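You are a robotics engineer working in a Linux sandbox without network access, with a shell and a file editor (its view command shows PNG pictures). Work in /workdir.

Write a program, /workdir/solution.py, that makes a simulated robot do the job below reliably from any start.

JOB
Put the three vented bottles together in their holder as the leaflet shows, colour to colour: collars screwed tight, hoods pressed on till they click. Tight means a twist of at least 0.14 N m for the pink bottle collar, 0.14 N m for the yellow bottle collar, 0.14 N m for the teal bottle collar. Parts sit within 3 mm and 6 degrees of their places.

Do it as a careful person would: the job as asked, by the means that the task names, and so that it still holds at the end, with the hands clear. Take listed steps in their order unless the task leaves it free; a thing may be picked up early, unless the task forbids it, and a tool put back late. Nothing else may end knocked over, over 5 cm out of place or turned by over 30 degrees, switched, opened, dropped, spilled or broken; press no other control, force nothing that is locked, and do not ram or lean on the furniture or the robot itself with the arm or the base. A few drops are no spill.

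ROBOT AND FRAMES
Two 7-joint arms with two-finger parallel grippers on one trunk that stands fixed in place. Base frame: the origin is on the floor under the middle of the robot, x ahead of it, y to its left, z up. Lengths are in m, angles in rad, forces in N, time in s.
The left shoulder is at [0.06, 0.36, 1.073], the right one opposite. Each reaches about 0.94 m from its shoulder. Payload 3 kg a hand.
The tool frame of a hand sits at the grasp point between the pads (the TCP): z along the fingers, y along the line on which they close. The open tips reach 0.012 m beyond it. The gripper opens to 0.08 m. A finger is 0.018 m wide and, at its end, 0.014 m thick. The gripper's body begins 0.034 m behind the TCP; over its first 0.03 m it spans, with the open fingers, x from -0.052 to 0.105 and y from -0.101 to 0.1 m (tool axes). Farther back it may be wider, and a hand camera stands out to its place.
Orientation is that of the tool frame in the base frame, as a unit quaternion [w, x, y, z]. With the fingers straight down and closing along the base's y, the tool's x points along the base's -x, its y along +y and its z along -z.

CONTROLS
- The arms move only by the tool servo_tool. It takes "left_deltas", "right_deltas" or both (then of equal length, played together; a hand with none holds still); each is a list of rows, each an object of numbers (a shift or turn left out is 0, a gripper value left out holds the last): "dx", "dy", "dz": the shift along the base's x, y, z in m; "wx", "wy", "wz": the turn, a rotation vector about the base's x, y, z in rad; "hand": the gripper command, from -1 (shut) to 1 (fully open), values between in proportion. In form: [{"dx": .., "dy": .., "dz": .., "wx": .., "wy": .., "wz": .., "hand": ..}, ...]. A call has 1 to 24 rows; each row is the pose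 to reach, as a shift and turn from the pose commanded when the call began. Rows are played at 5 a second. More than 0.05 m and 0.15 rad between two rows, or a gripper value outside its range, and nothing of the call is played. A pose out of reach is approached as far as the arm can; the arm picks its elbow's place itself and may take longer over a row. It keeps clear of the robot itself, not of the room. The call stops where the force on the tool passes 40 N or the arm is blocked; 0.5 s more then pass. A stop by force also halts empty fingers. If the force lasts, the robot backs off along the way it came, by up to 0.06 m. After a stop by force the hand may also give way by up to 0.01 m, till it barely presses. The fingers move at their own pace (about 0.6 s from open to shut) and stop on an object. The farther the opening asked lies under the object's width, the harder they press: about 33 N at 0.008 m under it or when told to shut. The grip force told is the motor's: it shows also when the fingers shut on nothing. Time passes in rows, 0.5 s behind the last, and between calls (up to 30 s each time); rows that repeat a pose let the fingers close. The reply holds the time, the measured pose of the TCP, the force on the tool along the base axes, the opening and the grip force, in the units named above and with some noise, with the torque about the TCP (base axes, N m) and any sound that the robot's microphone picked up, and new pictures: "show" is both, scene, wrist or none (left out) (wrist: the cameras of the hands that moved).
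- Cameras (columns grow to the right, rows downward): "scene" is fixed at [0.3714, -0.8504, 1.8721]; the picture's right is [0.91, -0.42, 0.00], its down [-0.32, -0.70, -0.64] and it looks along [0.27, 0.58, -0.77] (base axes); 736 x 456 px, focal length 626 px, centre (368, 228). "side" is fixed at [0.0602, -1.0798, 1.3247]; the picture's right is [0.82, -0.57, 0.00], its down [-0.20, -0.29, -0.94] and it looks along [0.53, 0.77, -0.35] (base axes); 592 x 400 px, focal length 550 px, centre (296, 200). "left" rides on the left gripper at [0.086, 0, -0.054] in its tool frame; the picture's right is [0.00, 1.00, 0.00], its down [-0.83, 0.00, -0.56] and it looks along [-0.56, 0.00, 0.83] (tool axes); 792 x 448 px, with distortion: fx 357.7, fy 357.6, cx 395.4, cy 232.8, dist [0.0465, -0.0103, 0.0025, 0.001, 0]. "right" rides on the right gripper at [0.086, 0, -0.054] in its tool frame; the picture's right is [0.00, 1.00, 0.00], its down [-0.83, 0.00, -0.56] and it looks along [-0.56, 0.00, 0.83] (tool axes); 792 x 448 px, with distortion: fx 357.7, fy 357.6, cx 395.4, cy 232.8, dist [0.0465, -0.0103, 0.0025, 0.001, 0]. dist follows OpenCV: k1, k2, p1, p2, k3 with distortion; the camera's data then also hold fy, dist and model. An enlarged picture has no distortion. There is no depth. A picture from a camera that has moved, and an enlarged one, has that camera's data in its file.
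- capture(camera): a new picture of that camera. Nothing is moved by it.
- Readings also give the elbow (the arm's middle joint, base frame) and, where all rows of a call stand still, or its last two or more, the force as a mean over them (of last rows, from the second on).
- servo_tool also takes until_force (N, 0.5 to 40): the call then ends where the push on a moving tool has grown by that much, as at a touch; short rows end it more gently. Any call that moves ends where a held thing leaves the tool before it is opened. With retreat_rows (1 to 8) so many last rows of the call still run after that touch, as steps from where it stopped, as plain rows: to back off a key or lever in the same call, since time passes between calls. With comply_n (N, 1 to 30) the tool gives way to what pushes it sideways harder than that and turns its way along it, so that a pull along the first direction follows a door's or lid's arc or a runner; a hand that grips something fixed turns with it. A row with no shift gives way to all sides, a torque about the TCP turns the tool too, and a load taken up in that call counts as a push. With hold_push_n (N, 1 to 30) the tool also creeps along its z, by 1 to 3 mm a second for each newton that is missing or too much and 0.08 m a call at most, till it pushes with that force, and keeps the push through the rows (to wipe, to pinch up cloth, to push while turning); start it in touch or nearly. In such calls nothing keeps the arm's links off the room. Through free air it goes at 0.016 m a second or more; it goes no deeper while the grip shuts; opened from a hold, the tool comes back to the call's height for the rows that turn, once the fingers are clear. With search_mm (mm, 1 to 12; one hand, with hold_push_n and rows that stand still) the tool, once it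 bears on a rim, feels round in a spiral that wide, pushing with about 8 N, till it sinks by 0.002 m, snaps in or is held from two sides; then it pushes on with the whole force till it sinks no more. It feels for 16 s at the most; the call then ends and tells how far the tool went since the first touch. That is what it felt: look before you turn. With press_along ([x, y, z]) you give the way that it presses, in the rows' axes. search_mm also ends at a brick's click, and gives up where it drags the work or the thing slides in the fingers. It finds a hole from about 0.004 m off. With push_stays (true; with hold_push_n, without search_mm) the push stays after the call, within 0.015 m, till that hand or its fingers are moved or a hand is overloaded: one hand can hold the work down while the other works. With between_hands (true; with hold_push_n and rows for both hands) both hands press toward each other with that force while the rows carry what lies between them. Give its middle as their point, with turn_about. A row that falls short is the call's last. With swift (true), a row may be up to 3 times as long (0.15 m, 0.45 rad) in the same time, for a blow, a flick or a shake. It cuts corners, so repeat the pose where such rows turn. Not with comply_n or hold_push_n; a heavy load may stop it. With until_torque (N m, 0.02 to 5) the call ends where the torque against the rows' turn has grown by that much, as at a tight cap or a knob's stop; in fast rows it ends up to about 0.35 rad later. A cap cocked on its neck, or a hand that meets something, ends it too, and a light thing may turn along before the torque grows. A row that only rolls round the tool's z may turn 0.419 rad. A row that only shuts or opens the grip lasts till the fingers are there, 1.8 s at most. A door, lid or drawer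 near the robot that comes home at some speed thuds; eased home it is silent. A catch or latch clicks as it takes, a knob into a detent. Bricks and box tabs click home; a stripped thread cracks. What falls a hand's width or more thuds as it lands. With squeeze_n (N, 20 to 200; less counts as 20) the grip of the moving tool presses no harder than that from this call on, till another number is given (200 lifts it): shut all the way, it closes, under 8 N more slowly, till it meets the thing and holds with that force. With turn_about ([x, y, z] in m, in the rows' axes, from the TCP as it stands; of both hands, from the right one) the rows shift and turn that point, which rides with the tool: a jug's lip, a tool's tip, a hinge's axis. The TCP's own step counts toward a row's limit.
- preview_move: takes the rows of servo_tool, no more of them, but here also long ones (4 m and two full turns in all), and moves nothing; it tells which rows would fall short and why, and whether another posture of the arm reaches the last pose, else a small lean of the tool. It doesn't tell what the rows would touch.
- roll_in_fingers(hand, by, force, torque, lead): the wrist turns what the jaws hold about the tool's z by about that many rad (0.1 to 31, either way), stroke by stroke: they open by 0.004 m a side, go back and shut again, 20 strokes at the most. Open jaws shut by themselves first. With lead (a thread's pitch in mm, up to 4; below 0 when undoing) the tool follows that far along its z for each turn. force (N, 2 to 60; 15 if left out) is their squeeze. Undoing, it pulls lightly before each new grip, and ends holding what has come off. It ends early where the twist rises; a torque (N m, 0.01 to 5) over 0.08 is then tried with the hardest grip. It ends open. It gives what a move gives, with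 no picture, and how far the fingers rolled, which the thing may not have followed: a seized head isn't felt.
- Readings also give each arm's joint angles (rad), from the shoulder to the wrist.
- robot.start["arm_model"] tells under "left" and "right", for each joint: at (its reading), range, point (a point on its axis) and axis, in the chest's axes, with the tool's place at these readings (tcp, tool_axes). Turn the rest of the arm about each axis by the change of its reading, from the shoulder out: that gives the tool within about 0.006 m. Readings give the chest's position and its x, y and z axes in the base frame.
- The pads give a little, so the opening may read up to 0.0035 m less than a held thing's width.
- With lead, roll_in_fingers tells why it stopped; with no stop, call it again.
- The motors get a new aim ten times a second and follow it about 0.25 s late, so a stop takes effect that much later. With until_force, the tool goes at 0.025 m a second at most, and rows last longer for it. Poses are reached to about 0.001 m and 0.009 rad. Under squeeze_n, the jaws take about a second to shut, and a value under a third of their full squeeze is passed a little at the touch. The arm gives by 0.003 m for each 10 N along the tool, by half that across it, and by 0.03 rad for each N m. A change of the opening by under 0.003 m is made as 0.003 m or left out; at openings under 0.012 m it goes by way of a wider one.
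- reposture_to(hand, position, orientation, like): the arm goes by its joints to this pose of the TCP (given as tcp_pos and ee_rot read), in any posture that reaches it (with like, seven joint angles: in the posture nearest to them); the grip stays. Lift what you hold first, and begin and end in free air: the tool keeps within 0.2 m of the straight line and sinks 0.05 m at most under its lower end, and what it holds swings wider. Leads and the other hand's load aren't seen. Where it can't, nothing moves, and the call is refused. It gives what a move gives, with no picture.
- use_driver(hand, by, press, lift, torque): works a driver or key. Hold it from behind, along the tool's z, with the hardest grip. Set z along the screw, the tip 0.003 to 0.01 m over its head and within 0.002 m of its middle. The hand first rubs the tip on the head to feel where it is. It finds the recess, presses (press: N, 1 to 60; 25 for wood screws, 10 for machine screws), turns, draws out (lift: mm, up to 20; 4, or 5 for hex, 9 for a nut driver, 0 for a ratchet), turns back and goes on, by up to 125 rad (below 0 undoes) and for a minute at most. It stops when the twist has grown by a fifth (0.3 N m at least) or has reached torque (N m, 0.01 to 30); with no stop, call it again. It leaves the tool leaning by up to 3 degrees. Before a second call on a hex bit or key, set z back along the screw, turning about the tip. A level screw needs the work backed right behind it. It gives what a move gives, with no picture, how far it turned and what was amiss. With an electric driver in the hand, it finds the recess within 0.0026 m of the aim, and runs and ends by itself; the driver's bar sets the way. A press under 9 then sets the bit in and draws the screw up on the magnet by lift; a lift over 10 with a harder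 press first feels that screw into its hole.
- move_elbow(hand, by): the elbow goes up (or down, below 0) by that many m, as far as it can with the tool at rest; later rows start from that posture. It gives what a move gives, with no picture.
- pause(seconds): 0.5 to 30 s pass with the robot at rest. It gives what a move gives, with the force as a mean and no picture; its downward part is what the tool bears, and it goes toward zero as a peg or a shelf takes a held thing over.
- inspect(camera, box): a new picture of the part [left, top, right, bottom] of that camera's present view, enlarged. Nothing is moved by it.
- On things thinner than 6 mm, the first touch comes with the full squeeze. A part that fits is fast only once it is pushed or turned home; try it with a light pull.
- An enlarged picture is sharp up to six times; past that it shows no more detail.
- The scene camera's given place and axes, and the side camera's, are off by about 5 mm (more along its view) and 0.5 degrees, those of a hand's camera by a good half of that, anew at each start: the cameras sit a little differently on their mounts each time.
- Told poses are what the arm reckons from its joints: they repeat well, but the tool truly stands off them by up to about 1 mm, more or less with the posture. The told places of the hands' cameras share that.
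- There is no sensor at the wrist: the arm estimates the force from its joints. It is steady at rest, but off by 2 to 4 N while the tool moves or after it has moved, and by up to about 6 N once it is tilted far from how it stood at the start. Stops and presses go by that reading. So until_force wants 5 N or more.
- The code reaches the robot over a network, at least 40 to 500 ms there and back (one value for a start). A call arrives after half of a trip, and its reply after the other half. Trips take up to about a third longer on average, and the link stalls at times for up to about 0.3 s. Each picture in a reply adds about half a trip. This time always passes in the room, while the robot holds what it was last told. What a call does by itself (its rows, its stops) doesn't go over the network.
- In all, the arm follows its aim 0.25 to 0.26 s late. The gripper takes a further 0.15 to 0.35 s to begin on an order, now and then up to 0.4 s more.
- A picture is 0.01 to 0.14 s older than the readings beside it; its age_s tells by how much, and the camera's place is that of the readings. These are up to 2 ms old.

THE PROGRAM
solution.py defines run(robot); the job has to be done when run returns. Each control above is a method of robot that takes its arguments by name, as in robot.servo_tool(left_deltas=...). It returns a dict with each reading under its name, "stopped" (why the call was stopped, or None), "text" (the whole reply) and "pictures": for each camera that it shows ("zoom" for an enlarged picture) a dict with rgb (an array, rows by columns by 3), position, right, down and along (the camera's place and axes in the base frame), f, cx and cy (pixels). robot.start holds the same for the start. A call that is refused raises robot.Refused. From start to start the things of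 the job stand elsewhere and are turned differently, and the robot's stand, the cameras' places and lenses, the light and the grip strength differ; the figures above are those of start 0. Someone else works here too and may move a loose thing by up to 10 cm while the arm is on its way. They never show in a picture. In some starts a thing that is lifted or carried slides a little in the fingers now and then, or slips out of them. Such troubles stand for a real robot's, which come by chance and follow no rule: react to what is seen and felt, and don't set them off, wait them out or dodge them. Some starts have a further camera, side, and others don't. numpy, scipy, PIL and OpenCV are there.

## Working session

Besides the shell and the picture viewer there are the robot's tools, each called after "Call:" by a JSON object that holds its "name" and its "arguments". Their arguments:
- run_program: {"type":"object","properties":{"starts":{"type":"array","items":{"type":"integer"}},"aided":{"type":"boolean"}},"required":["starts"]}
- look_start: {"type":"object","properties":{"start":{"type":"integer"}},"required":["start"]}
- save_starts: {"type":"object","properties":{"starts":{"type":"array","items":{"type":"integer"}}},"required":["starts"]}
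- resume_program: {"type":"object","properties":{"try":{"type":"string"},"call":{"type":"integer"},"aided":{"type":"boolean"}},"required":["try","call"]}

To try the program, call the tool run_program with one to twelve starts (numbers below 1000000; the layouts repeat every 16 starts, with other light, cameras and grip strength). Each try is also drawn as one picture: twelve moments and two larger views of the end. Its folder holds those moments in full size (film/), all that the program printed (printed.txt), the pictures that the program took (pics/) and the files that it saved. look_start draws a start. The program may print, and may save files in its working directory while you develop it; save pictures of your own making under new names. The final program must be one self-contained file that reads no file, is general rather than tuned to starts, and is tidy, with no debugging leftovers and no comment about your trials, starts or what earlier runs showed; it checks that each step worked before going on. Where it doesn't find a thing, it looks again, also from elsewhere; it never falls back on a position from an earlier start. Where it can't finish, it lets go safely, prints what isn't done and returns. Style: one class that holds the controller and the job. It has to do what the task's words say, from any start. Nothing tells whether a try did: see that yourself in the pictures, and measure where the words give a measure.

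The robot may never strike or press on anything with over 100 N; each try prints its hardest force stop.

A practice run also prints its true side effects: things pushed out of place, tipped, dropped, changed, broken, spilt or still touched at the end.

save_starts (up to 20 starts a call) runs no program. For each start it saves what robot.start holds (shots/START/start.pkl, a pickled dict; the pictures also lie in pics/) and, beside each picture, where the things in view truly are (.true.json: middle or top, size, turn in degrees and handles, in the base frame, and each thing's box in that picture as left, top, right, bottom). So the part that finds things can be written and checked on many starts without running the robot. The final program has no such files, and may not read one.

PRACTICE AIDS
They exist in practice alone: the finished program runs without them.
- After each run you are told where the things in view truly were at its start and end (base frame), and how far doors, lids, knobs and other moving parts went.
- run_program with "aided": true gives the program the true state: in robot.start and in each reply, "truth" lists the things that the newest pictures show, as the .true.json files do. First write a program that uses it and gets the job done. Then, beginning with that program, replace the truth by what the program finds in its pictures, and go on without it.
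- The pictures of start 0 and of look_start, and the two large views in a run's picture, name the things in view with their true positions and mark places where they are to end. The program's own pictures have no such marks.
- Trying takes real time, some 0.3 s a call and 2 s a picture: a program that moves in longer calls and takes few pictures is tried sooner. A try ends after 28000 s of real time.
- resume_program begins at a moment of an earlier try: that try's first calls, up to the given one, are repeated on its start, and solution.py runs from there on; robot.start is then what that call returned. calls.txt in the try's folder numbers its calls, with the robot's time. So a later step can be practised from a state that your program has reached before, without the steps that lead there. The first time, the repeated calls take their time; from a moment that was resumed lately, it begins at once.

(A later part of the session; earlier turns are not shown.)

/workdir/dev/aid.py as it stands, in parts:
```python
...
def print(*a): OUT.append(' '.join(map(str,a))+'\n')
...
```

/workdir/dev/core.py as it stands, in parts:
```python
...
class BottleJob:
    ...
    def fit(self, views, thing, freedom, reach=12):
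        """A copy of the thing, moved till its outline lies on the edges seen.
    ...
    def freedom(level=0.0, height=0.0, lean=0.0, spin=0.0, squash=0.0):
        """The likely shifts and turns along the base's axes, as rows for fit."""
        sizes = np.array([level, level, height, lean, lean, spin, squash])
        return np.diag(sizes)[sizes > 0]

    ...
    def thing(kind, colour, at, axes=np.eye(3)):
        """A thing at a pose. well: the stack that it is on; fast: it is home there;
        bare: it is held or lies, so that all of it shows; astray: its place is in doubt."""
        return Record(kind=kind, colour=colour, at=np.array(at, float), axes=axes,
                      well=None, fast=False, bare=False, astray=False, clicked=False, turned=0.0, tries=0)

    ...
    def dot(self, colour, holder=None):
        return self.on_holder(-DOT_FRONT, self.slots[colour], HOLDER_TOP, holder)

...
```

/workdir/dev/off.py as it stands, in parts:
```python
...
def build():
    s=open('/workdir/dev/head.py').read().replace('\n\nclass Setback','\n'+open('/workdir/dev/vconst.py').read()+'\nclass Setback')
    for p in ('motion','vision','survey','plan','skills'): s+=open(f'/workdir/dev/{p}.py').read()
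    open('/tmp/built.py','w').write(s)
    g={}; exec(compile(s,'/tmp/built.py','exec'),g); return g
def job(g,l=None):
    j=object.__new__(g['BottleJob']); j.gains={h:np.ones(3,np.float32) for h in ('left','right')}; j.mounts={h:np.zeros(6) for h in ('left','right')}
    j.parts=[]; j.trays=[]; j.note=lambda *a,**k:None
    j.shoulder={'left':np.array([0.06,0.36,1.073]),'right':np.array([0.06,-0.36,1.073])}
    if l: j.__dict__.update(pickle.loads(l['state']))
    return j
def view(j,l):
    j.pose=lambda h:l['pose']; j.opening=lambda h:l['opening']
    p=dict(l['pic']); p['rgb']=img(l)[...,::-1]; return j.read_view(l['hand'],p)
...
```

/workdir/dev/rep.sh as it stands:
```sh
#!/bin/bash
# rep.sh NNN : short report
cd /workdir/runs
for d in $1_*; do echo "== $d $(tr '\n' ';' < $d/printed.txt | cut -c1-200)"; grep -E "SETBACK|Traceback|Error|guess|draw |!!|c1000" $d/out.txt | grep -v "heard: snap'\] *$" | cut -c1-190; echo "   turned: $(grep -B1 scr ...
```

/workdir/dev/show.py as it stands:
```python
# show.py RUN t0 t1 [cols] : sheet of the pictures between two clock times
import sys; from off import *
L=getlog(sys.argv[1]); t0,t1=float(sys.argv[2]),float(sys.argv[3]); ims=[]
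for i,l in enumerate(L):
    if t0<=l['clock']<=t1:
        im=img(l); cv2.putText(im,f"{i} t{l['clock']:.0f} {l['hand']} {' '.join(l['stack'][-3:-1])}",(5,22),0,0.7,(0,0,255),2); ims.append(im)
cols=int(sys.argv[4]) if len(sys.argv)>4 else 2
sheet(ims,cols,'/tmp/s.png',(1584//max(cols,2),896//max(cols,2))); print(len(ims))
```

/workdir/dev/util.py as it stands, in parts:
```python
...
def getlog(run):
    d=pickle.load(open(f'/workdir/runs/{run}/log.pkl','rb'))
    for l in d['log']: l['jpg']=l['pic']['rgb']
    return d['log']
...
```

Call:
{"name": "run_program", "arguments": {"starts": [17,20,22,23,24,25,26,27], "aided": true}}

```text
start 17: the program ran to its end; ended at 1169 s after 680 calls; force stops 0; side effects: none; picture: runs/020_start17/film.png
truly, at the start (base frame, m): bamboo bottle holder middle [0.782, 0.113, 0.758], turned -90.0 degrees; pink vented bottle middle [0.752, 0.353, 0.787], turned -90.0 degrees; blue vent tube middle [0.667, -0.112, 0.78], turned -90.0 degrees; latex teat middle [0.667, -0.187, 0.761], turned -90.0 degrees; yellow vented bottle middle [0.837, 0.353, 0.787], turned -90.0 degrees; blue vent tube middle [0.752, -0.112, 0.78], turned -90.0 degrees; latex teat middle [0.752, -0.187, 0.761], turned -90.0 degrees; teal vented bottle middle [0.667, 0.353, 0.787], turned -90.0 degrees; blue vent tube middle [0.837, -0.112, 0.78], turned -90.0 degrees; latex teat middle [0.837, -0.187, 0.761], turned -90.0 degrees; pink bottle collar middle [0.837, -0.265, 0.755], turned -135.0 degrees; pink bottle hood middle [0.837, 0.446, 0.762], turned -135.0 degrees; yellow bottle collar middle [0.667, -0.265, 0.755], turned -135.0 degrees; yellow bottle hood middle [0.752, 0.446, 0.762], turned -135.0 degrees; teal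 bottle collar middle [0.752, -0.265, 0.755], turned -135.0 degrees; teal bottle hood middle [0.667, 0.446, 0.762], turned -135.0 degrees
truly, at the end (base frame, m): bamboo bottle holder middle [0.784, 0.113, 0.758], turned -90.0 degrees; pink vented bottle middle [0.795, 0.203, 0.791], turned -138.0 degrees; blue vent tube middle [0.795, 0.113, 0.816], turned -95.0 degrees; latex teat middle [0.795, 0.112, 0.853], turned -58.0 degrees; yellow vented bottle middle [0.795, 0.113, 0.791], turned -96.0 degrees; blue vent tube middle [0.795, 0.203, 0.816], turned -104.0 degrees; teal vented bottle middle [0.795, 0.022, 0.791], turned -105.0 degrees; blue vent tube middle [0.795, 0.022, 0.816], turned -93.0 degrees; pink bottle collar middle [0.795, 0.203, 0.836], turned 34.0 degrees; pink bottle hood middle [0.795, 0.203, 0.859], turned 96.0 degrees; yellow bottle collar middle [0.795, 0.113, 0.836], turned -5.0 degrees; yellow bottle hood middle [0.795, 0.113, 0.859], turned -92.0 degrees; teal bottle collar middle [0.795, 0.022, 0.836], turned -11.0 degrees; teal bottle hood middle [0.795, 0.022, 0.859], turned 14.0 degrees; grey bottle tray middle [0.752, 0.398, 0.747], turned -90.0 degrees
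pink bottle: done
yellow bottle: done
teal bottle: done

start 20: the program ran to its end; ended at 1076 s after 645 calls; force stops 0; side effects: none; picture: runs/020_start20/film.png
truly, at the start (base frame, m): bamboo bottle holder middle [0.782, 0.113, 0.758], turned -90.0 degrees; pink vented bottle middle [0.752, 0.353, 0.787], turned -90.0 degrees; blue vent tube middle [0.667, -0.112, 0.78], turned -90.0 degrees; latex teat middle [0.667, -0.187, 0.761], turned -90.0 degrees; yellow vented bottle middle [0.837, 0.353, 0.787], turned -90.0 degrees; blue vent tube middle [0.752, -0.112, 0.78], turned -90.0 degrees; latex teat middle [0.752, -0.187, 0.761], turned -90.0 degrees; teal vented bottle middle [0.667, 0.353, 0.787], turned -90.0 degrees; blue vent tube middle [0.837, -0.112, 0.78], turned -90.0 degrees; latex teat middle [0.837, -0.187, 0.761], turned -90.0 degrees; pink bottle collar middle [0.837, -0.265, 0.755], turned -135.0 degrees; pink bottle hood middle [0.837, 0.446, 0.762], turned -135.0 degrees; yellow bottle collar middle [0.667, -0.265, 0.755], turned -135.0 degrees; yellow bottle hood middle [0.752, 0.446, 0.762], turned -135.0 degrees; teal bottle collar middle [0.752, -0.265, 0.755], turned -135.0 degrees; teal bottle hood middle [0.667, 0.446, 0.762], turned -135.0 degrees
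truly, at the end (base frame, m): bamboo bottle holder middle [0.783, 0.113, 0.758], turned -90.0 degrees; pink vented bottle middle [0.794, 0.203, 0.791], turned -117.0 degrees; blue vent tube middle [0.794, 0.113, 0.816], turned -102.0 degrees; yellow vented bottle middle [0.794, 0.113, 0.791], turned -100.0 degrees; blue vent tube middle [0.794, 0.204, 0.816], turned -89.0 degrees; teal vented bottle middle [0.794, 0.023, 0.791], turned -138.0 degrees; blue vent tube middle [0.794, 0.024, 0.816], turned -117.0 degrees; pink bottle collar middle [0.794, 0.203, 0.836], turned 49.0 degrees; pink bottle hood middle [0.794, 0.203, 0.859], turned -177.0 degrees; yellow bottle collar middle [0.794, 0.113, 0.836], turned -21.0 degrees; yellow bottle hood middle [0.794, 0.113, 0.859], turned 176.0 degrees; teal bottle collar middle [0.794, 0.023, 0.836], turned -58.0 degrees; teal bottle hood middle [0.794, 0.023, 0.859], turned -151.0 degrees; grey bottle tray middle [0.752, 0.398, 0.747], turned -90.0 degrees
pink bottle: done
yellow bottle: done
teal bottle: done

start 22: the program ran to its end; ended at 708 s after 435 calls; force stops 0; side effects: none; picture: runs/020_start22/film.png
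truly, at the start (base frame, m): bamboo bottle holder middle [0.677, 0.007, 0.758], turned -90.0 degrees; pink vented bottle middle [0.646, 0.247, 0.787], turned -90.0 degrees; blue vent tube middle [0.561, -0.218, 0.78], turned -90.0 degrees; latex teat middle [0.561, -0.293, 0.761], turned -90.0 degrees; yellow vented bottle middle [0.731, 0.247, 0.787], turned -90.0 degrees; blue vent tube middle [0.646, -0.218, 0.78], turned -90.0 degrees; latex teat middle [0.646, -0.293, 0.761], turned -90.0 degrees; teal vented bottle middle [0.561, 0.247, 0.787], turned -90.0 degrees; blue vent tube middle [0.731, -0.218, 0.78], turned -90.0 degrees; latex teat middle [0.731, -0.293, 0.761], turned -90.0 degrees; pink bottle collar middle [0.731, -0.371, 0.755], turned -135.0 degrees; pink bottle hood middle [0.731, 0.34, 0.762], turned -135.0 degrees; yellow bottle collar middle [0.561, -0.371, 0.755], turned -135.0 degrees; yellow bottle hood middle [0.646, 0.34, 0.762], turned -135.0 degrees; teal bottle collar middle [0.646, -0.371, 0.755], turned -135.0 degrees; teal bottle hood middle [0.561, 0.34, 0.762], turned -135.0 degrees
truly, at the end (base frame, m): bamboo bottle holder middle [0.678, 0.006, 0.758], turned -90.0 degrees; pink vented bottle middle [0.69, 0.096, 0.791], turned -119.0 degrees; blue vent tube middle [0.56, -0.22, 0.78], turned -91.0 degrees; latex teat middle [0.559, -0.295, 0.761], turned -91.0 degrees; yellow vented bottle middle [0.586, 0.319, 0.769], turned -51.0 degrees; blue vent tube middle [0.688, -0.083, 0.816], turned -115.0 degrees; latex teat middle [0.69, 0.097, 0.853], turned -127.0 degrees; teal vented bottle middle [0.689, -0.083, 0.791], turned -118.0 degrees; blue vent tube middle [0.69, 0.097, 0.816], turned -126.0 degrees; latex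 teat middle [0.688, -0.083, 0.853], turned -125.0 degrees; pink bottle collar middle [0.69, 0.096, 0.836], turned -38.0 degrees; pink bottle hood middle [0.69, 0.096, 0.859], turned -136.0 degrees; yellow bottle collar middle [0.559, -0.373, 0.755], turned -136.0 degrees; yellow bottle hood middle [0.55, 0.355, 0.762], turned -165.0 degrees; teal bottle collar middle [0.689, -0.083, 0.836], turned -39.0 degrees; teal bottle hood middle [0.689, -0.083, 0.859], turned -180.0 degrees
pink bottle: done
yellow bottle: not done: bottle, vent, teat, collar, hood
teal bottle: done

start 23: the program ran to its end; ended at 66 s after 46 calls; force stops 0; side effects: none; picture: runs/020_start23/film.png
truly, at the start (base frame, m): bamboo bottle holder middle [0.641, 0.043, 0.758], turned -90.0 degrees; pink vented bottle middle [0.61, 0.283, 0.787], turned -90.0 degrees; blue vent tube middle [0.525, -0.183, 0.78], turned -90.0 degrees; latex teat middle [0.525, -0.258, 0.761], turned -90.0 degrees; yellow vented bottle middle [0.695, 0.283, 0.787], turned -90.0 degrees; blue vent tube middle [0.61, -0.183, 0.78], turned -90.0 degrees; latex teat middle [0.61, -0.258, 0.761], turned -90.0 degrees; teal vented bottle middle [0.525, 0.282, 0.787], turned -90.0 degrees; blue vent tube middle [0.695, -0.183, 0.78], turned -90.0 degrees; latex teat middle [0.695, -0.258, 0.761], turned -90.0 degrees; pink bottle collar middle [0.695, -0.336, 0.755], turned -135.0 degrees; pink bottle hood middle [0.695, 0.376, 0.762], turned -135.0 degrees; yellow bottle collar middle [0.525, -0.336, 0.755], turned -135.0 degrees; yellow bottle hood middle [0.61, 0.376, 0.762], turned -135.0 degrees; teal bottle collar middle [0.61, -0.336, 0.755], turned -135.0 degrees; teal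 bottle hood middle [0.525, 0.375, 0.762], turned -135.0 degrees
truly, at the end (base frame, m): bamboo bottle holder middle [0.641, 0.043, 0.758], turned -90.0 degrees; pink vented bottle middle [0.61, 0.283, 0.787], turned -90.0 degrees; blue vent tube middle [0.525, -0.183, 0.78], turned -90.0 degrees; latex teat middle [0.525, -0.258, 0.761], turned -90.0 degrees; yellow vented bottle middle [0.695, 0.283, 0.787], turned -90.0 degrees; blue vent tube middle [0.61, -0.183, 0.78], turned -90.0 degrees; latex teat middle [0.61, -0.258, 0.761], turned -90.0 degrees; teal vented bottle middle [0.525, 0.282, 0.787], turned -90.0 degrees; blue vent tube middle [0.695, -0.183, 0.78], turned -90.0 degrees; latex teat middle [0.695, -0.258, 0.761], turned -90.0 degrees; pink bottle collar middle [0.695, -0.336, 0.755], turned -135.0 degrees; pink bottle hood middle [0.695, 0.376, 0.762], turned -135.0 degrees; yellow bottle collar middle [0.525, -0.336, 0.755], turned -135.0 degrees; yellow bottle hood middle [0.61, 0.376, 0.762], turned -135.0 degrees; teal bottle collar middle [0.61, -0.336, 0.755], turned -135.0 degrees; teal bottle hood middle [0.525, 0.375, 0.762], turned -135.0 degrees
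Stopped: the left camera can't be calibrated
pink bottle: not done: bottle, vent, teat, collar, hood
yellow bottle: not done: bottle, vent, teat, collar, hood
teal bottle: not done: bottle, vent, teat, collar, hood

start 24: the program ran to its end; ended at 183 s after 92 calls; force stops 0; side effects: none; picture: runs/020_start24/film.png
truly, at the start (base frame, m): bamboo bottle holder middle [0.747, 0.144, 0.758], turned -88.0 degrees; pink vented bottle middle [0.716, 0.388, 0.787], turned -90.0 degrees; blue vent tube middle [0.631, -0.077, 0.78], turned -90.0 degrees; latex teat middle [0.631, -0.152, 0.761], turned -90.0 degrees; yellow vented bottle middle [0.801, 0.388, 0.787], turned -90.0 degrees; blue vent tube middle [0.716, -0.077, 0.78], turned -90.0 degrees; latex teat middle [0.716, -0.152, 0.761], turned -90.0 degrees; teal vented bottle middle [0.631, 0.388, 0.787], turned -90.0 degrees; blue vent tube middle [0.801, -0.077, 0.78], turned -90.0 degrees; latex teat middle [0.801, -0.152, 0.761], turned -90.0 degrees; pink bottle collar middle [0.801, -0.23, 0.755], turned -135.0 degrees; pink bottle hood middle [0.801, 0.481, 0.762], turned -135.0 degrees; yellow bottle collar middle [0.631, -0.23, 0.755], turned -135.0 degrees; yellow bottle hood middle [0.716, 0.481, 0.762], turned -135.0 degrees; teal bottle collar middle [0.716, -0.23, 0.755], turned -135.0 degrees; teal bottle hood middle [0.631, 0.481, 0.762], turned -135.0 degrees
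truly, at the end (base frame, m): bamboo bottle holder middle [0.747, 0.144, 0.758], turned -88.0 degrees; pink vented bottle middle [0.716, 0.388, 0.787], turned -90.0 degrees; blue vent tube middle [0.631, -0.077, 0.78], turned -90.0 degrees; latex teat middle [0.631, -0.152, 0.761], turned -90.0 degrees; yellow vented bottle middle [0.801, 0.388, 0.787], turned -90.0 degrees; blue vent tube middle [0.716, -0.077, 0.78], turned -90.0 degrees; latex teat middle [0.716, -0.152, 0.761], turned -90.0 degrees; teal vented bottle middle [0.631, 0.388, 0.787], turned -90.0 degrees; blue vent tube middle [0.801, -0.077, 0.78], turned -90.0 degrees; latex teat middle [0.801, -0.152, 0.761], turned -90.0 degrees; pink bottle collar middle [0.801, -0.23, 0.755], turned -135.0 degrees; pink bottle hood middle [0.801, 0.481, 0.762], turned -135.0 degrees; yellow bottle collar middle [0.631, -0.23, 0.755], turned -135.0 degrees; yellow bottle hood middle [0.716, 0.481, 0.762], turned -135.0 degrees; teal bottle collar middle [0.716, -0.23, 0.755], turned -135.0 degrees; teal bottle hood middle [0.631, 0.481, 0.762], turned -135.0 degrees
Stopped: the right camera can't be calibrated
pink bottle: not done: bottle, vent, teat, collar, hood
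yellow bottle: not done: bottle, vent, teat, collar, hood
teal bottle: not done: bottle, vent, teat, collar, hood

start 25: the program ran to its end; ended at 827 s after 476 calls; force stops 0; side effects: none; picture: runs/020_start25/film.png
truly, at the start (base frame, m): bamboo bottle holder middle [0.641, 0.043, 0.758], turned -90.0 degrees; pink vented bottle middle [0.61, 0.283, 0.787], turned -90.0 degrees; blue vent tube middle [0.525, -0.183, 0.78], turned -90.0 degrees; latex teat middle [0.525, -0.258, 0.761], turned -90.0 degrees; yellow vented bottle middle [0.695, 0.283, 0.787], turned -90.0 degrees; blue vent tube middle [0.61, -0.183, 0.78], turned -90.0 degrees; latex teat middle [0.61, -0.258, 0.761], turned -90.0 degrees; teal vented bottle middle [0.525, 0.282, 0.787], turned -90.0 degrees; blue vent tube middle [0.695, -0.183, 0.78], turned -90.0 degrees; latex teat middle [0.695, -0.258, 0.761], turned -90.0 degrees; pink bottle collar middle [0.695, -0.336, 0.755], turned -135.0 degrees; pink bottle hood middle [0.695, 0.376, 0.762], turned -135.0 degrees; yellow bottle collar middle [0.525, -0.336, 0.755], turned -135.0 degrees; yellow bottle hood middle [0.61, 0.376, 0.762], turned -135.0 degrees; teal bottle collar middle [0.61, -0.336, 0.755], turned -135.0 degrees; teal bottle hood middle [0.525, 0.375, 0.762], turned -135.0 degrees
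truly, at the end (base frame, m): bamboo bottle holder middle [0.641, 0.043, 0.758], turned -90.0 degrees; pink vented bottle middle [0.653, 0.132, 0.791], turned -101.0 degrees; blue vent tube middle [0.651, -0.047, 0.816], turned -92.0 degrees; latex teat middle [0.653, 0.043, 0.853], turned -130.0 degrees; yellow vented bottle middle [0.653, 0.043, 0.791], turned -127.0 degrees; blue vent tube middle [0.653, 0.132, 0.816], turned -106.0 degrees; latex teat middle [0.569, -0.25, 0.761], turned -107.0 degrees; teal vented bottle middle [0.652, -0.048, 0.791], turned -93.0 degrees; blue vent tube middle [0.653, 0.043, 0.816], turned -130.0 degrees; latex teat middle [0.653, 0.132, 0.853], turned -104.0 degrees; pink bottle collar middle [0.653, 0.132, 0.836], turned 77.0 degrees; pink bottle hood middle [0.653, 0.132, 0.859], turned -176.0 degrees; yellow bottle collar middle [0.653, 0.043, 0.836], turned -56.0 degrees; yellow bottle hood middle [0.653, 0.043, 0.859], turned 178.0 degrees; teal bottle collar middle [0.611, -0.35, 0.755], turned -132.0 degrees; teal bottle hood middle [0.525, 0.375, 0.762], turned -135.0 degrees
pink bottle: done
yellow bottle: done
teal bottle: not done: teat, collar, hood

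start 26: the program ran to its end; ended at 830 s after 531 calls; force stops 0; side effects: none; picture: runs/020_start26/film.png
truly, at the start (base frame, m): bamboo bottle holder middle [0.782, -0.028, 0.758], turned -90.0 degrees; pink vented bottle middle [0.755, 0.209, 0.787], turned -93.0 degrees; blue vent tube middle [0.667, -0.254, 0.78], turned -90.0 degrees; latex teat middle [0.667, -0.329, 0.761], turned -90.0 degrees; yellow vented bottle middle [0.84, 0.205, 0.787], turned -93.0 degrees; blue vent tube middle [0.752, -0.254, 0.78], turned -90.0 degrees; latex teat middle [0.752, -0.329, 0.761], turned -90.0 degrees; teal vented bottle middle [0.67, 0.214, 0.787], turned -93.0 degrees; blue vent tube middle [0.837, -0.254, 0.78], turned -90.0 degrees; latex teat middle [0.837, -0.329, 0.761], turned -90.0 degrees; pink bottle collar middle [0.837, -0.407, 0.755], turned -135.0 degrees; pink bottle hood middle [0.844, 0.298, 0.762], turned -138.0 degrees; yellow bottle collar middle [0.667, -0.407, 0.755], turned -135.0 degrees; yellow bottle hood middle [0.76, 0.302, 0.762], turned -138.0 degrees; teal bottle collar middle [0.752, -0.407, 0.755], turned -135.0 degrees; teal bottle hood middle [0.675, 0.307, 0.762], turned -138.0 degrees
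truly, at the end (base frame, m): bamboo bottle holder middle [0.783, -0.028, 0.758], turned -90.0 degrees; pink vented bottle middle [0.795, 0.062, 0.791], turned -103.0 degrees; blue vent tube middle [0.794, -0.118, 0.816], turned -158.0 degrees; latex teat middle [0.694, -0.013, 0.751], turned -8.0 degrees; yellow vented bottle middle [0.794, -0.028, 0.791], turned -112.0 degrees; blue vent tube middle [0.795, 0.062, 0.816], turned -75.0 degrees; latex teat middle [0.794, -0.118, 0.853], turned -171.0 degrees; teal vented bottle middle [0.794, -0.118, 0.791], turned 154.0 degrees; blue vent tube middle [0.795, -0.028, 0.816], turned -88.0 degrees; pink bottle collar middle [0.795, 0.062, 0.836], turned -30.0 degrees; pink bottle hood middle [0.795, 0.062, 0.859], turned -92.0 degrees; yellow bottle collar middle [0.668, -0.411, 0.755], turned -135.0 degrees; yellow bottle hood middle [0.76, 0.302, 0.762], turned -138.0 degrees; teal bottle collar middle [0.794, -0.118, 0.836], turned -85.0 degrees; teal bottle hood middle [0.794, -0.118, 0.859], turned 166.0 degrees
pink bottle: done
yellow bottle: not done: teat, collar, hood
teal bottle: done

start 27: the program ran to its end; ended at 843 s after 506 calls; force stops 0; side effects: none; picture: runs/020_start27/film.png
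truly, at the start (base frame, m): bamboo bottle holder middle [0.641, 0.113, 0.758], turned -90.0 degrees; pink vented bottle middle [0.61, 0.353, 0.787], turned -90.0 degrees; blue vent tube middle [0.525, -0.112, 0.78], turned -90.0 degrees; latex teat middle [0.525, -0.187, 0.761], turned -90.0 degrees; yellow vented bottle middle [0.695, 0.353, 0.787], turned -90.0 degrees; blue vent tube middle [0.61, -0.112, 0.78], turned -90.0 degrees; latex teat middle [0.61, -0.187, 0.761], turned -90.0 degrees; teal vented bottle middle [0.525, 0.353, 0.787], turned -90.0 degrees; blue vent tube middle [0.695, -0.112, 0.78], turned -90.0 degrees; latex teat middle [0.695, -0.187, 0.761], turned -90.0 degrees; pink bottle collar middle [0.695, -0.265, 0.755], turned -135.0 degrees; pink bottle hood middle [0.695, 0.446, 0.762], turned -135.0 degrees; yellow bottle collar middle [0.525, -0.265, 0.755], turned -135.0 degrees; yellow bottle hood middle [0.61, 0.446, 0.762], turned -135.0 degrees; teal bottle collar middle [0.61, -0.265, 0.755], turned -135.0 degrees; teal bottle hood middle [0.525, 0.446, 0.762], turned -135.0 degrees
truly, at the end (base frame, m): bamboo bottle holder middle [0.641, 0.113, 0.758], turned -90.0 degrees; pink vented bottle middle [0.653, 0.203, 0.791], turned -144.0 degrees; blue vent tube middle [0.652, 0.113, 0.816], turned 98.0 degrees; latex teat middle [0.653, 0.203, 0.853], turned -137.0 degrees; yellow vented bottle middle [0.653, 0.113, 0.791], turned 98.0 degrees; blue vent tube middle [0.653, 0.203, 0.816], turned -142.0 degrees; latex teat middle [0.652, 0.113, 0.853], turned 89.0 degrees; teal vented bottle middle [0.653, 0.022, 0.791], turned -101.0 degrees; blue vent tube middle [0.652, 0.022, 0.816], turned -99.0 degrees; latex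 teat middle [0.652, 0.022, 0.853], turned -88.0 degrees; pink bottle collar middle [0.653, 0.203, 0.836], turned 22.0 degrees; pink bottle hood middle [0.653, 0.203, 0.859], turned -179.0 degrees; yellow bottle collar middle [0.653, 0.113, 0.836], turned -72.0 degrees; yellow bottle hood middle [0.653, 0.113, 0.859], turned -80.0 degrees; teal bottle collar middle [0.653, 0.022, 0.836], turned -29.0 degrees; teal bottle hood middle [0.653, 0.022, 0.859], turned 179.0 degrees
pink bottle: done
yellow bottle: done
teal bottle: done
```

```bash
/workdir/dev/rep.sh 020
```

```text
== 020_start17 pink bottle: done;yellow bottle: done;teal bottle: done;
[379] SETBACK why=the arm fell short
[400] SETBACK why=the arm fell short
[432] SETBACK why=the arm fell short
[457] SETBACK why=the arm fell short
[487] SETBACK why=the arm fell short
[514] SETBACK why=the arm fell short
[554] SETBACK why=the arm fell short
[580] SETBACK why=the arm fell short
[697] SETBACK why=the arm fell short
[724] SETBACK why=the arm fell short
[749] SETBACK why=the arm fell short
[862] SETBACK why=the arm fell short
[889] SETBACK why=the arm fell short
[915] SETBACK why=the arm fell short
[942] SETBACK why=the arm fell short
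[977] SETBACK why=the arm fell short
[1009] SETBACK why=the arm fell short
[1038] SETBACK why=the arm fell short
   turned: 9.54 9.39 16.9  dz: -0.2) 0.7) 0.5)  press: push=23 push=23 push=30  minseat:  s0.63 s0.63 minheld:  s0.60 s0.62 lowers: 18
== 020_start20 pink bottle: done;yellow bottle: done;teal bottle: done;
[383] SETBACK why=the arm fell short
[404] SETBACK why=the arm fell short
[434] SETBACK why=the arm fell short
[461] SETBACK why=the arm fell short
[490] SETBACK why=the arm fell short
[516] SETBACK why=the arm fell short
[544] SETBACK why=the arm fell short
[581] SETBACK why=the arm fell short
[620] SETBACK why=the arm fell short
[736] SETBACK why=the arm fell short
[761] SETBACK why=the arm fell short
[788] SETBACK why=the arm fell short
[897] SETBACK why=the arm fell short
[924] SETBACK why=the arm fell short
[949] SETBACK why=the arm fell short
   turned: 10.3 9.59 9.87  dz: 1.0) 1.3) 1.4)  press: push=30 push=23 push=23  minseat:  s0.65 s0.72 minheld:  s0.57 s0.63 lowers: 18
== 020_start22 pink bottle: done;yellow bottle: not done: bottle, vent, teat, collar, hood;teal bottle: done;
[82] !! left [0.652, 0.2262, 0.9347] 0.0205 [] stopped in row 4 (left hand): the held thing left the tool; the commanded pose is now the measured o
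[82] SETBACK why=stopped in row 4 (left hand): the held thing left the tool; the commanded pose is now the 
[89] guess d(-0.1 -0.0 0.1) lean0.000 det1.00 s0.72/1.00 err(0.8 0.7 0.0) tt0 ok=True at=[0.6439 0.2478 0.7439]
[142] !! left [0.7233, 0.2024, 0.9359] 0.0262 [] stopped in row 5 (left hand): the held thing left the tool; the commanded pose is now the measured o
[142] SETBACK why=stopped in row 5 (left hand): the held thing left the tool; the commanded pose is now the 
[148] guess d(0.6 -1.1 0.9) lean1.552 det1.00 s0.90/1.00 err(-11.2 29.7 -0.8) tt90 ok=True at=[0.6723 0.3827 0.7676]
[148] plan yellow bottle [0.673 0.382 0.768] lean1.55 c1000.0
[153] guess d(-0.4 0.4 1.0) lean1.560 det1.00 s0.93/1.00 err(-10.9 29.8 -1.2) tt90 ok=True at=[0.6732 0.3811 0.7674]
[153] plan yellow bottle [0.673 0.382 0.768] lean1.56 c1000.0
[157] guess d(-1.4 0.7 1.4) lean1.558 det1.00 s0.88/1.00 err(-0.0 1.5 -0.5) tt90 ok=True at=[0.7176 0.2729 0.7676]
[157] plan yellow bottle [0.716 0.274 0.769] lean1.56 c1000.0
[161] guess d(-0.6 0.1 1.4) lean1.552 det1.00 s0.92/1.00 err(-0.0 1.8 -0.2) tt90 ok=True at=[0.7172 0.274  0.7675]
[299] SETBACK why=the arm fell short
[332] SETBACK why=the arm fell short
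[380] SETBACK why=the arm fell short
[424] SETBACK why=stopped in row 8 (right hand): the force on the tool changed by as much as was asked; the 
[432] guess d(-0.1 0.0 0.2) lean0.000 det1.00 s0.88/1.00 err(0.3 1.4 -0.2) tt0 ok=True at=[ 0.7294 -0.3736  0.7438]
[485] SETBACK why=the arm fell short
[518] SETBACK why=the arm fell short
[610] SETBACK why=it is not where it was
[621] guess d(0.1 -0.2 -0.3) lean0.000 det1.00 s0.92/1.00 err(0.6 0.7 0.0) tt0 ok=True at=[0.7406 0.3638 0.7443]
[664] SETBACK why=it does not go down
[676] guess d(1.1 0.1 -3.4) lean0.000 det1.00 s1.00/1.00 err(0.5 0.9 0.0) tt0 ok=True at=[0.5534 0.0097 0.7434]
   turned: 9.87 10.1  dz: 0.7) 0.7)  press: push=30 push=23  minseat:  s0.46 s0.57 minheld:  s0.47 s0.49 lowers: 15
== 020_start23 Stopped: the left camera can't be calibrated;pink bottle: not done: bottle, vent, teat, collar, hood;yellow bottle: not done: bottle, vent, teat, collar, hood;teal bottle: not done: bottle, vent, teat
   turned:  dz:  press:  minseat:  minheld:  lowers: 0
== 020_start24 Stopped: the right camera can't be calibrated;pink bottle: not done: bottle, vent, teat, collar, hood;yellow bottle: not done: bottle, vent, teat, collar, hood;teal bottle: not done: bottle, vent, tea
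   turned:  dz:  press:  minseat:  minheld:  lowers: 0
== 020_start25 pink bottle: done;yellow bottle: done;teal bottle: not done: teat, collar, hood;
[244] SETBACK why=it is not where it was
[257] guess d(-0.1 0.1 0.1) lean0.000 det1.00 s0.80/1.00 err(-0.3 1.7 0.0) tt0 ok=True at=[ 0.5638 -0.2004  0.7439]
[281] draw cost=2.1754 hand=right point=[ 0.5637 -0.205   0.7705] yaw=-1.5766 tilt=-0.9076 gap=0.042
[294] !! right [0.5653, -0.2061, 0.7755] 0.0099 [] stopped in row 1 (right hand): the held thing left the tool; the commanded pose is now the measured 
[299] draw cost=1.3814 hand=right point=[ 0.5677 -0.2101  0.7762] yaw=-1.5766 tilt=-0.9774 gap=0.042
[326] SETBACK why=stopped in row 4 (right hand): the force on the tool changed by as much as was asked; the 
[337] guess d(-0.0 0.1 -0.0) lean0.000 det1.00 s0.85/0.83 err(0.3 0.2 0.0) tt0 ok=True at=[ 0.5673 -0.2349  0.744 ]
[337] draw cost=0.2143 hand=right point=[ 0.5674 -0.2364  0.7809] yaw=-1.5363 tilt=-0.2618 gap=0.028
[361] SETBACK why=it is not where it was
[369] guess d(-0.2 -0.1 0.1) lean0.000 det1.00 s0.87/1.00 err(-0.2 -0.0 0.0) tt0 ok=True at=[ 0.569  -0.25    0.7439]
[375] SETBACK why=it is not where it was
[384] guess d(-0.1 0.0 0.1) lean0.000 det1.00 s0.90/1.00 err(-0.2 -0.0 0.0) tt0 ok=True at=[ 0.5689 -0.2501  0.7439]
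[390] SETBACK why=it is not where it was
[399] guess d(-0.2 0.1 -0.1) lean0.000 det1.00 s0.96/1.00 err(0.2 0.2 0.0) tt0 ok=True at=[ 0.5694 -0.25    0.7441]
[405] SETBACK why=it is not where it was
[412] SETBACK why=it is not where it was
[420] guess d(-0.4 0.4 0.2) lean0.000 det1.00 s0.94/1.00 err(1.0 -0.2 -0.2) tt0 ok=True at=[ 0.5263 -0.3546  0.7438]
[423] SETBACK why=it is not where it was
[432] guess d(-0.4 0.4 0.3) lean0.000 det1.00 s0.90/1.00 err(0.7 -0.3 -0.2) tt0 ok=True at=[ 0.6951 -0.3467  0.7437]
[485] SETBACK why=the arm fell short
[519] SETBACK why=the arm fell short
[551] SETBACK why=the arm fell short
[585] SETBACK why=the arm fell short
[675] SETBACK why=the arm fell short
[708] SETBACK why=the arm fell short
   turned: 10.0 9.68  dz: 0.9) 0.9)  press: push=23 push=30  minseat:  s0.68 s0.75 minheld:  s0.71 s0.79 lowers: 12
== 020_start26 pink bottle: done;yellow bottle: not done: teat, collar, hood;teal bottle: done;
[246] SETBACK why=it did not stay as it was put
[277] SETBACK why=the arm fell short
[298] guess d(1.3 0.2 -3.7) lean0.000 det1.00 s0.99/1.00 err(0.4 0.9 0.0) tt0 ok=True at=[ 0.6661 -0.0103  0.7437]
[345] SETBACK why=it did not stay as it was put
[359] guess d(-0.1 0.6 0.6) lean2.044 det1.00 s0.97/1.00 err(-1.3 -0.1 2.8) tt118 ok=True at=[ 0.686  -0.0272  0.7609]
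[359] plan None teat [ 0.686 -0.027  0.762] lean2.04 c1000.0
[364] guess d(0.6 0.4 -0.3) lean2.054 det1.00 s0.96/1.00 err(-1.3 -0.3 1.7) tt118 ok=True at=[ 0.6855 -0.0272  0.7609]
[364] plan None teat [ 0.686 -0.027  0.761] lean2.05 c1000.0
[368] guess d(0.4 0.6 0.1) lean2.055 det1.00 s0.97/1.00 err(-1.5 0.3 2.1) tt118 ok=True at=[ 0.6855 -0.0268  0.7609]
[368] plan None teat [ 0.686 -0.026  0.761] lean2.06 c1000.0
[373] guess d(-0.0 -0.2 -0.5) lean2.045 det1.00 s0.96/1.00 err(-1.7 -0.4 1.6) tt118 ok=True at=[ 0.6856 -0.0268  0.7609]
[418] SETBACK why=the arm fell short
[443] SETBACK why=the arm fell short
[466] SETBACK why=the arm fell short
[489] SETBACK why=the arm fell short
[522] SETBACK why=the arm fell short
[562] SETBACK why=stopped in row 9 (right hand): the force on the tool changed by as much as was asked; the 
[570] guess d(-0.0 -0.1 0.2) lean0.000 det1.00 s0.93/1.00 err(-0.4 0.1 -0.2) tt0 ok=True at=[ 0.8376 -0.4079  0.7438]
[579] SETBACK why=stopped in row 8 (right hand): the force on the tool changed by as much as was asked; the 
[587] guess d(-0.3 0.1 0.4) lean0.000 det1.00 s0.89/1.00 err(-1.0 0.2 -0.2) tt0 ok=True at=[ 0.8373 -0.4119  0.7436]
[644] SETBACK why=the arm fell short
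[669] SETBACK why=the arm fell short
[693] SETBACK why=the arm fell short
[781] SETBACK why=it is not where it was
[793] guess d(0.9 -0.8 -3.3) lean0.000 det1.00 s1.00/1.00 err(-0.3 -0.2 0.0) tt0 ok=True at=[ 0.6178 -0.0024  0.7433]
   turned: 10.8 9.62  dz: -0.4) 0.4)  press: push=23 push=30  minseat:  s0.00 s0.01 minheld:  s0.48 s0.52 lowers: 16
== 020_start27 pink bottle: done;yellow bottle: done;teal bottle: done;
[317] SETBACK why=the arm fell short
[364] SETBACK why=the arm fell short
[449] SETBACK why=the arm fell short
[481] SETBACK why=the arm fell short
[512] SETBACK why=the arm fell short
[570] SETBACK why=the arm fell short
[675] SETBACK why=the arm fell short
[701] SETBACK why=the arm fell short
[734] SETBACK why=the arm fell short
   turned: 9.64 12.5 10.4  dz: -0.2) 0.6) 0.6)  press: push=23 push=23 push=16  minseat:  s0.51 s0.69 minheld:  s0.72 s0.73 lowers: 15
```

```bash
cd /workdir/dev; python3 - <<'EOF'
from off import *
g=build()
for run in ('020_start23','020_start24'):
  L=getlog(run)
  for i,l in enumerate(L):
    if 'calibrate' in l['stack'] and i<(8 if run[-1]=='3' else 22):
        j=job(g,l); v=view(j,l)
        fits=[j.fit([v], j.thing("dot", c, j.dot(c)), j.freedom(0.01), 16) for c in g['COLOURS']]
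        print(run,i,l['hand'],[f"{((f.at-j.dot(f.colour))*1000).round(1)[:2]} s{f.support:.2f}/{f.seen:.2f}" for f in fits])
EOF
python3 show.py 020_start23 0 22 3; cp /tmp/s.png /tmp/a.png; grep -B2 -A1 "fell short" ../runs/020_start27/out.txt | head -24 | cut -c1-150
```

```text
020_start23 1 left ['[0. 0.] s0.00/1.00', '[-20.7  -9.5] s0.82/1.00', '[-14.  -12.1] s0.61/1.00']
020_start23 2 left ['[0. 0.] s0.00/0.00', '[-1.9 -6.9] s0.18/1.00', '[10.5 -7.1] s0.62/1.00']
020_start23 3 left ['[0. 0.] s0.00/1.00', '[0. 0.] s0.00/1.00', '[0. 0.] s0.00/1.00']
020_start23 4 left ['[-11.2  -5.6] s0.50/1.00', '[-12.8   8.9] s0.47/1.00', '[-6.8  9.4] s0.38/1.00']
020_start23 5 left ['[0. 0.] s0.00/0.00', '[0. 0.] s0.00/0.00', '[0. 0.] s0.00/0.00']
020_start23 6 left ['[0. 0.] s0.00/1.00', '[ 3.3 -6.2] s0.48/1.00', '[1.9 2.3] s0.42/1.00']
020_start24 1 left ['[-1.5  0.3] s1.00/1.00', '[-1.7 -1.4] s1.00/1.00', '[-2.5 -2.4] s0.58/1.00']
020_start24 2 left ['[-2.3  1.5] s0.93/1.00', '[-2.3 -1.3] s1.00/1.00', '[-2.9 -3.4] s0.52/1.00']
020_start24 3 left ['[-4.2 -0.1] s1.00/0.47', '[-4.4 -1. ] s0.69/1.00', '[-4.5 -2.8] s0.54/1.00']
020_start24 4 left ['[-1.9  2.8] s1.00/1.00', '[-1.8  0.2] s1.00/1.00', '[-2.3 -2. ] s0.57/1.00']
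020_start24 5 left ['[-1.3  0.3] s1.00/1.00', '[-1.3 -1.8] s1.00/1.00', '[-1.5 -4.4] s0.49/1.00']
020_start24 6 left ['[-0.8  1.3] s1.00/1.00', '[-1.1 -1.5] s1.00/1.00', '[-2.2 -3.5] s0.55/1.00']
020_start24 8 left ['[-1.5  0.9] s1.00/1.00', '[-1.6 -0.8] s1.00/1.00', '[-2.4 -2.1] s0.58/1.00']
020_start24 9 left ['[-2.3  1.9] s0.93/1.00', '[-2.2 -1. ] s1.00/1.00', '[-2.9 -2.9] s0.52/1.00']
020_start24 10 left ['[-3.9  0.3] s1.00/0.43', '[-4.1 -0.7] s0.64/1.00', '[-4.3 -2.7] s0.50/1.00']
020_start24 11 left ['[-1.5  3. ] s1.00/1.00', '[-1.5  0.3] s1.00/1.00', '[-1.9 -1.9] s0.59/1.00']
020_start24 12 left ['[-1.   0.4] s1.00/1.00', '[-1.1 -1.7] s1.00/1.00', '[-0.2 -4.1] s0.51/1.00']
020_start24 13 left ['[-0.5  1.7] s1.00/1.00', '[-0.8 -0.9] s1.00/1.00', '[-2.1 -2.9] s0.55/1.00']
020_start24 15 left ['[-1.6  0.6] s1.00/1.00', '[-1.7 -1.1] s1.00/1.00', '[-2.6 -2.2] s0.58/1.00']
020_start24 16 left ['[-2.4  1.7] s0.89/1.00', '[-2.4 -1.2] s1.00/1.00', '[-3.  -3.4] s0.55/1.00']
020_start24 17 left ['[-4.2  0.3] s1.00/0.44', '[-4.3 -1. ] s0.81/1.00', '[-4.6 -2.8] s0.54/1.00']
020_start24 18 left ['[-1.7  3. ] s1.00/1.00', '[-1.6  0.3] s1.00/1.00', '[-2.2 -1.8] s0.55/1.00']
020_start24 19 left ['[-1.6  0.2] s1.00/1.00', '[-1.6 -1.8] s0.89/1.00', '[-0.7 -4. ] s0.51/1.00']
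020_start24 20 left ['[-1.   1.3] s1.00/1.00', '[-1.3 -1.3] s1.00/1.00', '[-2.5 -3.3] s0.62/1.00']
020_start24 21 right ['[-2.6  4.8] s1.00/1.00', '[-2.4  3.3] s1.00/1.00', '[-2.2  1. ] s0.62/1.00']
7
[288] strokes left 0.00 1.08..-1.52
[311] stroke turned=2.595 stops=0 F[-0.5, 1.1, 7.5] z0.8426 o0.0496 g31.8 
[317] SETBACK why=the arm fell short
[320] strokes right 0.00 1.58..-1.02
[343] stroke turned=5.2009 stops=0 F[-2.1, -4.0, 8.0] z0.8419 o0.0494 g32.1 
[357] stroke turned=7.8013 stops=0 F[-1.7, -4.5, 8.9] z0.8397 o0.0498 g31.8 
[364] SETBACK why=the arm fell short
[367] strokes right 0.00 1.18..-1.02
--
[419] strokes left 0.00 1.21..-1.39
[442] stroke turned=2.5964 stops=0 F[-4.4, 2.9, 10.3] z0.843 o0.05 g31.8 
[449] SETBACK why=the arm fell short
[452] strokes right 0.00 1.67..-0.93
[475] stroke turned=5.1965 stops=0 F[0.8, -2.2, 7.7] z0.8422 o0.0504 g31.9 
[481] SETBACK why=the arm fell short
[484] strokes left 0.00 0.81..-1.79
[506] stroke turned=7.7883 stops=0 F[0.6, 2.9, 8.8] z0.8432 o0.0502 g31.8 
[512] SETBACK why=the arm fell short
[514] strokes right 0.00 1.27..-0.93
--
[555] stroke turned=10.6811 stops=1 F[1.6, -0.1, 1.2] z0.8434 o0.0498 g31.7 TORQUE
[563] stroke turned=12.0948 stops=0 F[-4.7, -7.5, 16.8] z0.8428 o0.0496 g31.7 
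[570] SETBACK why=the arm fell short
[573] strokes left 0.00 0.41..-2.19
```

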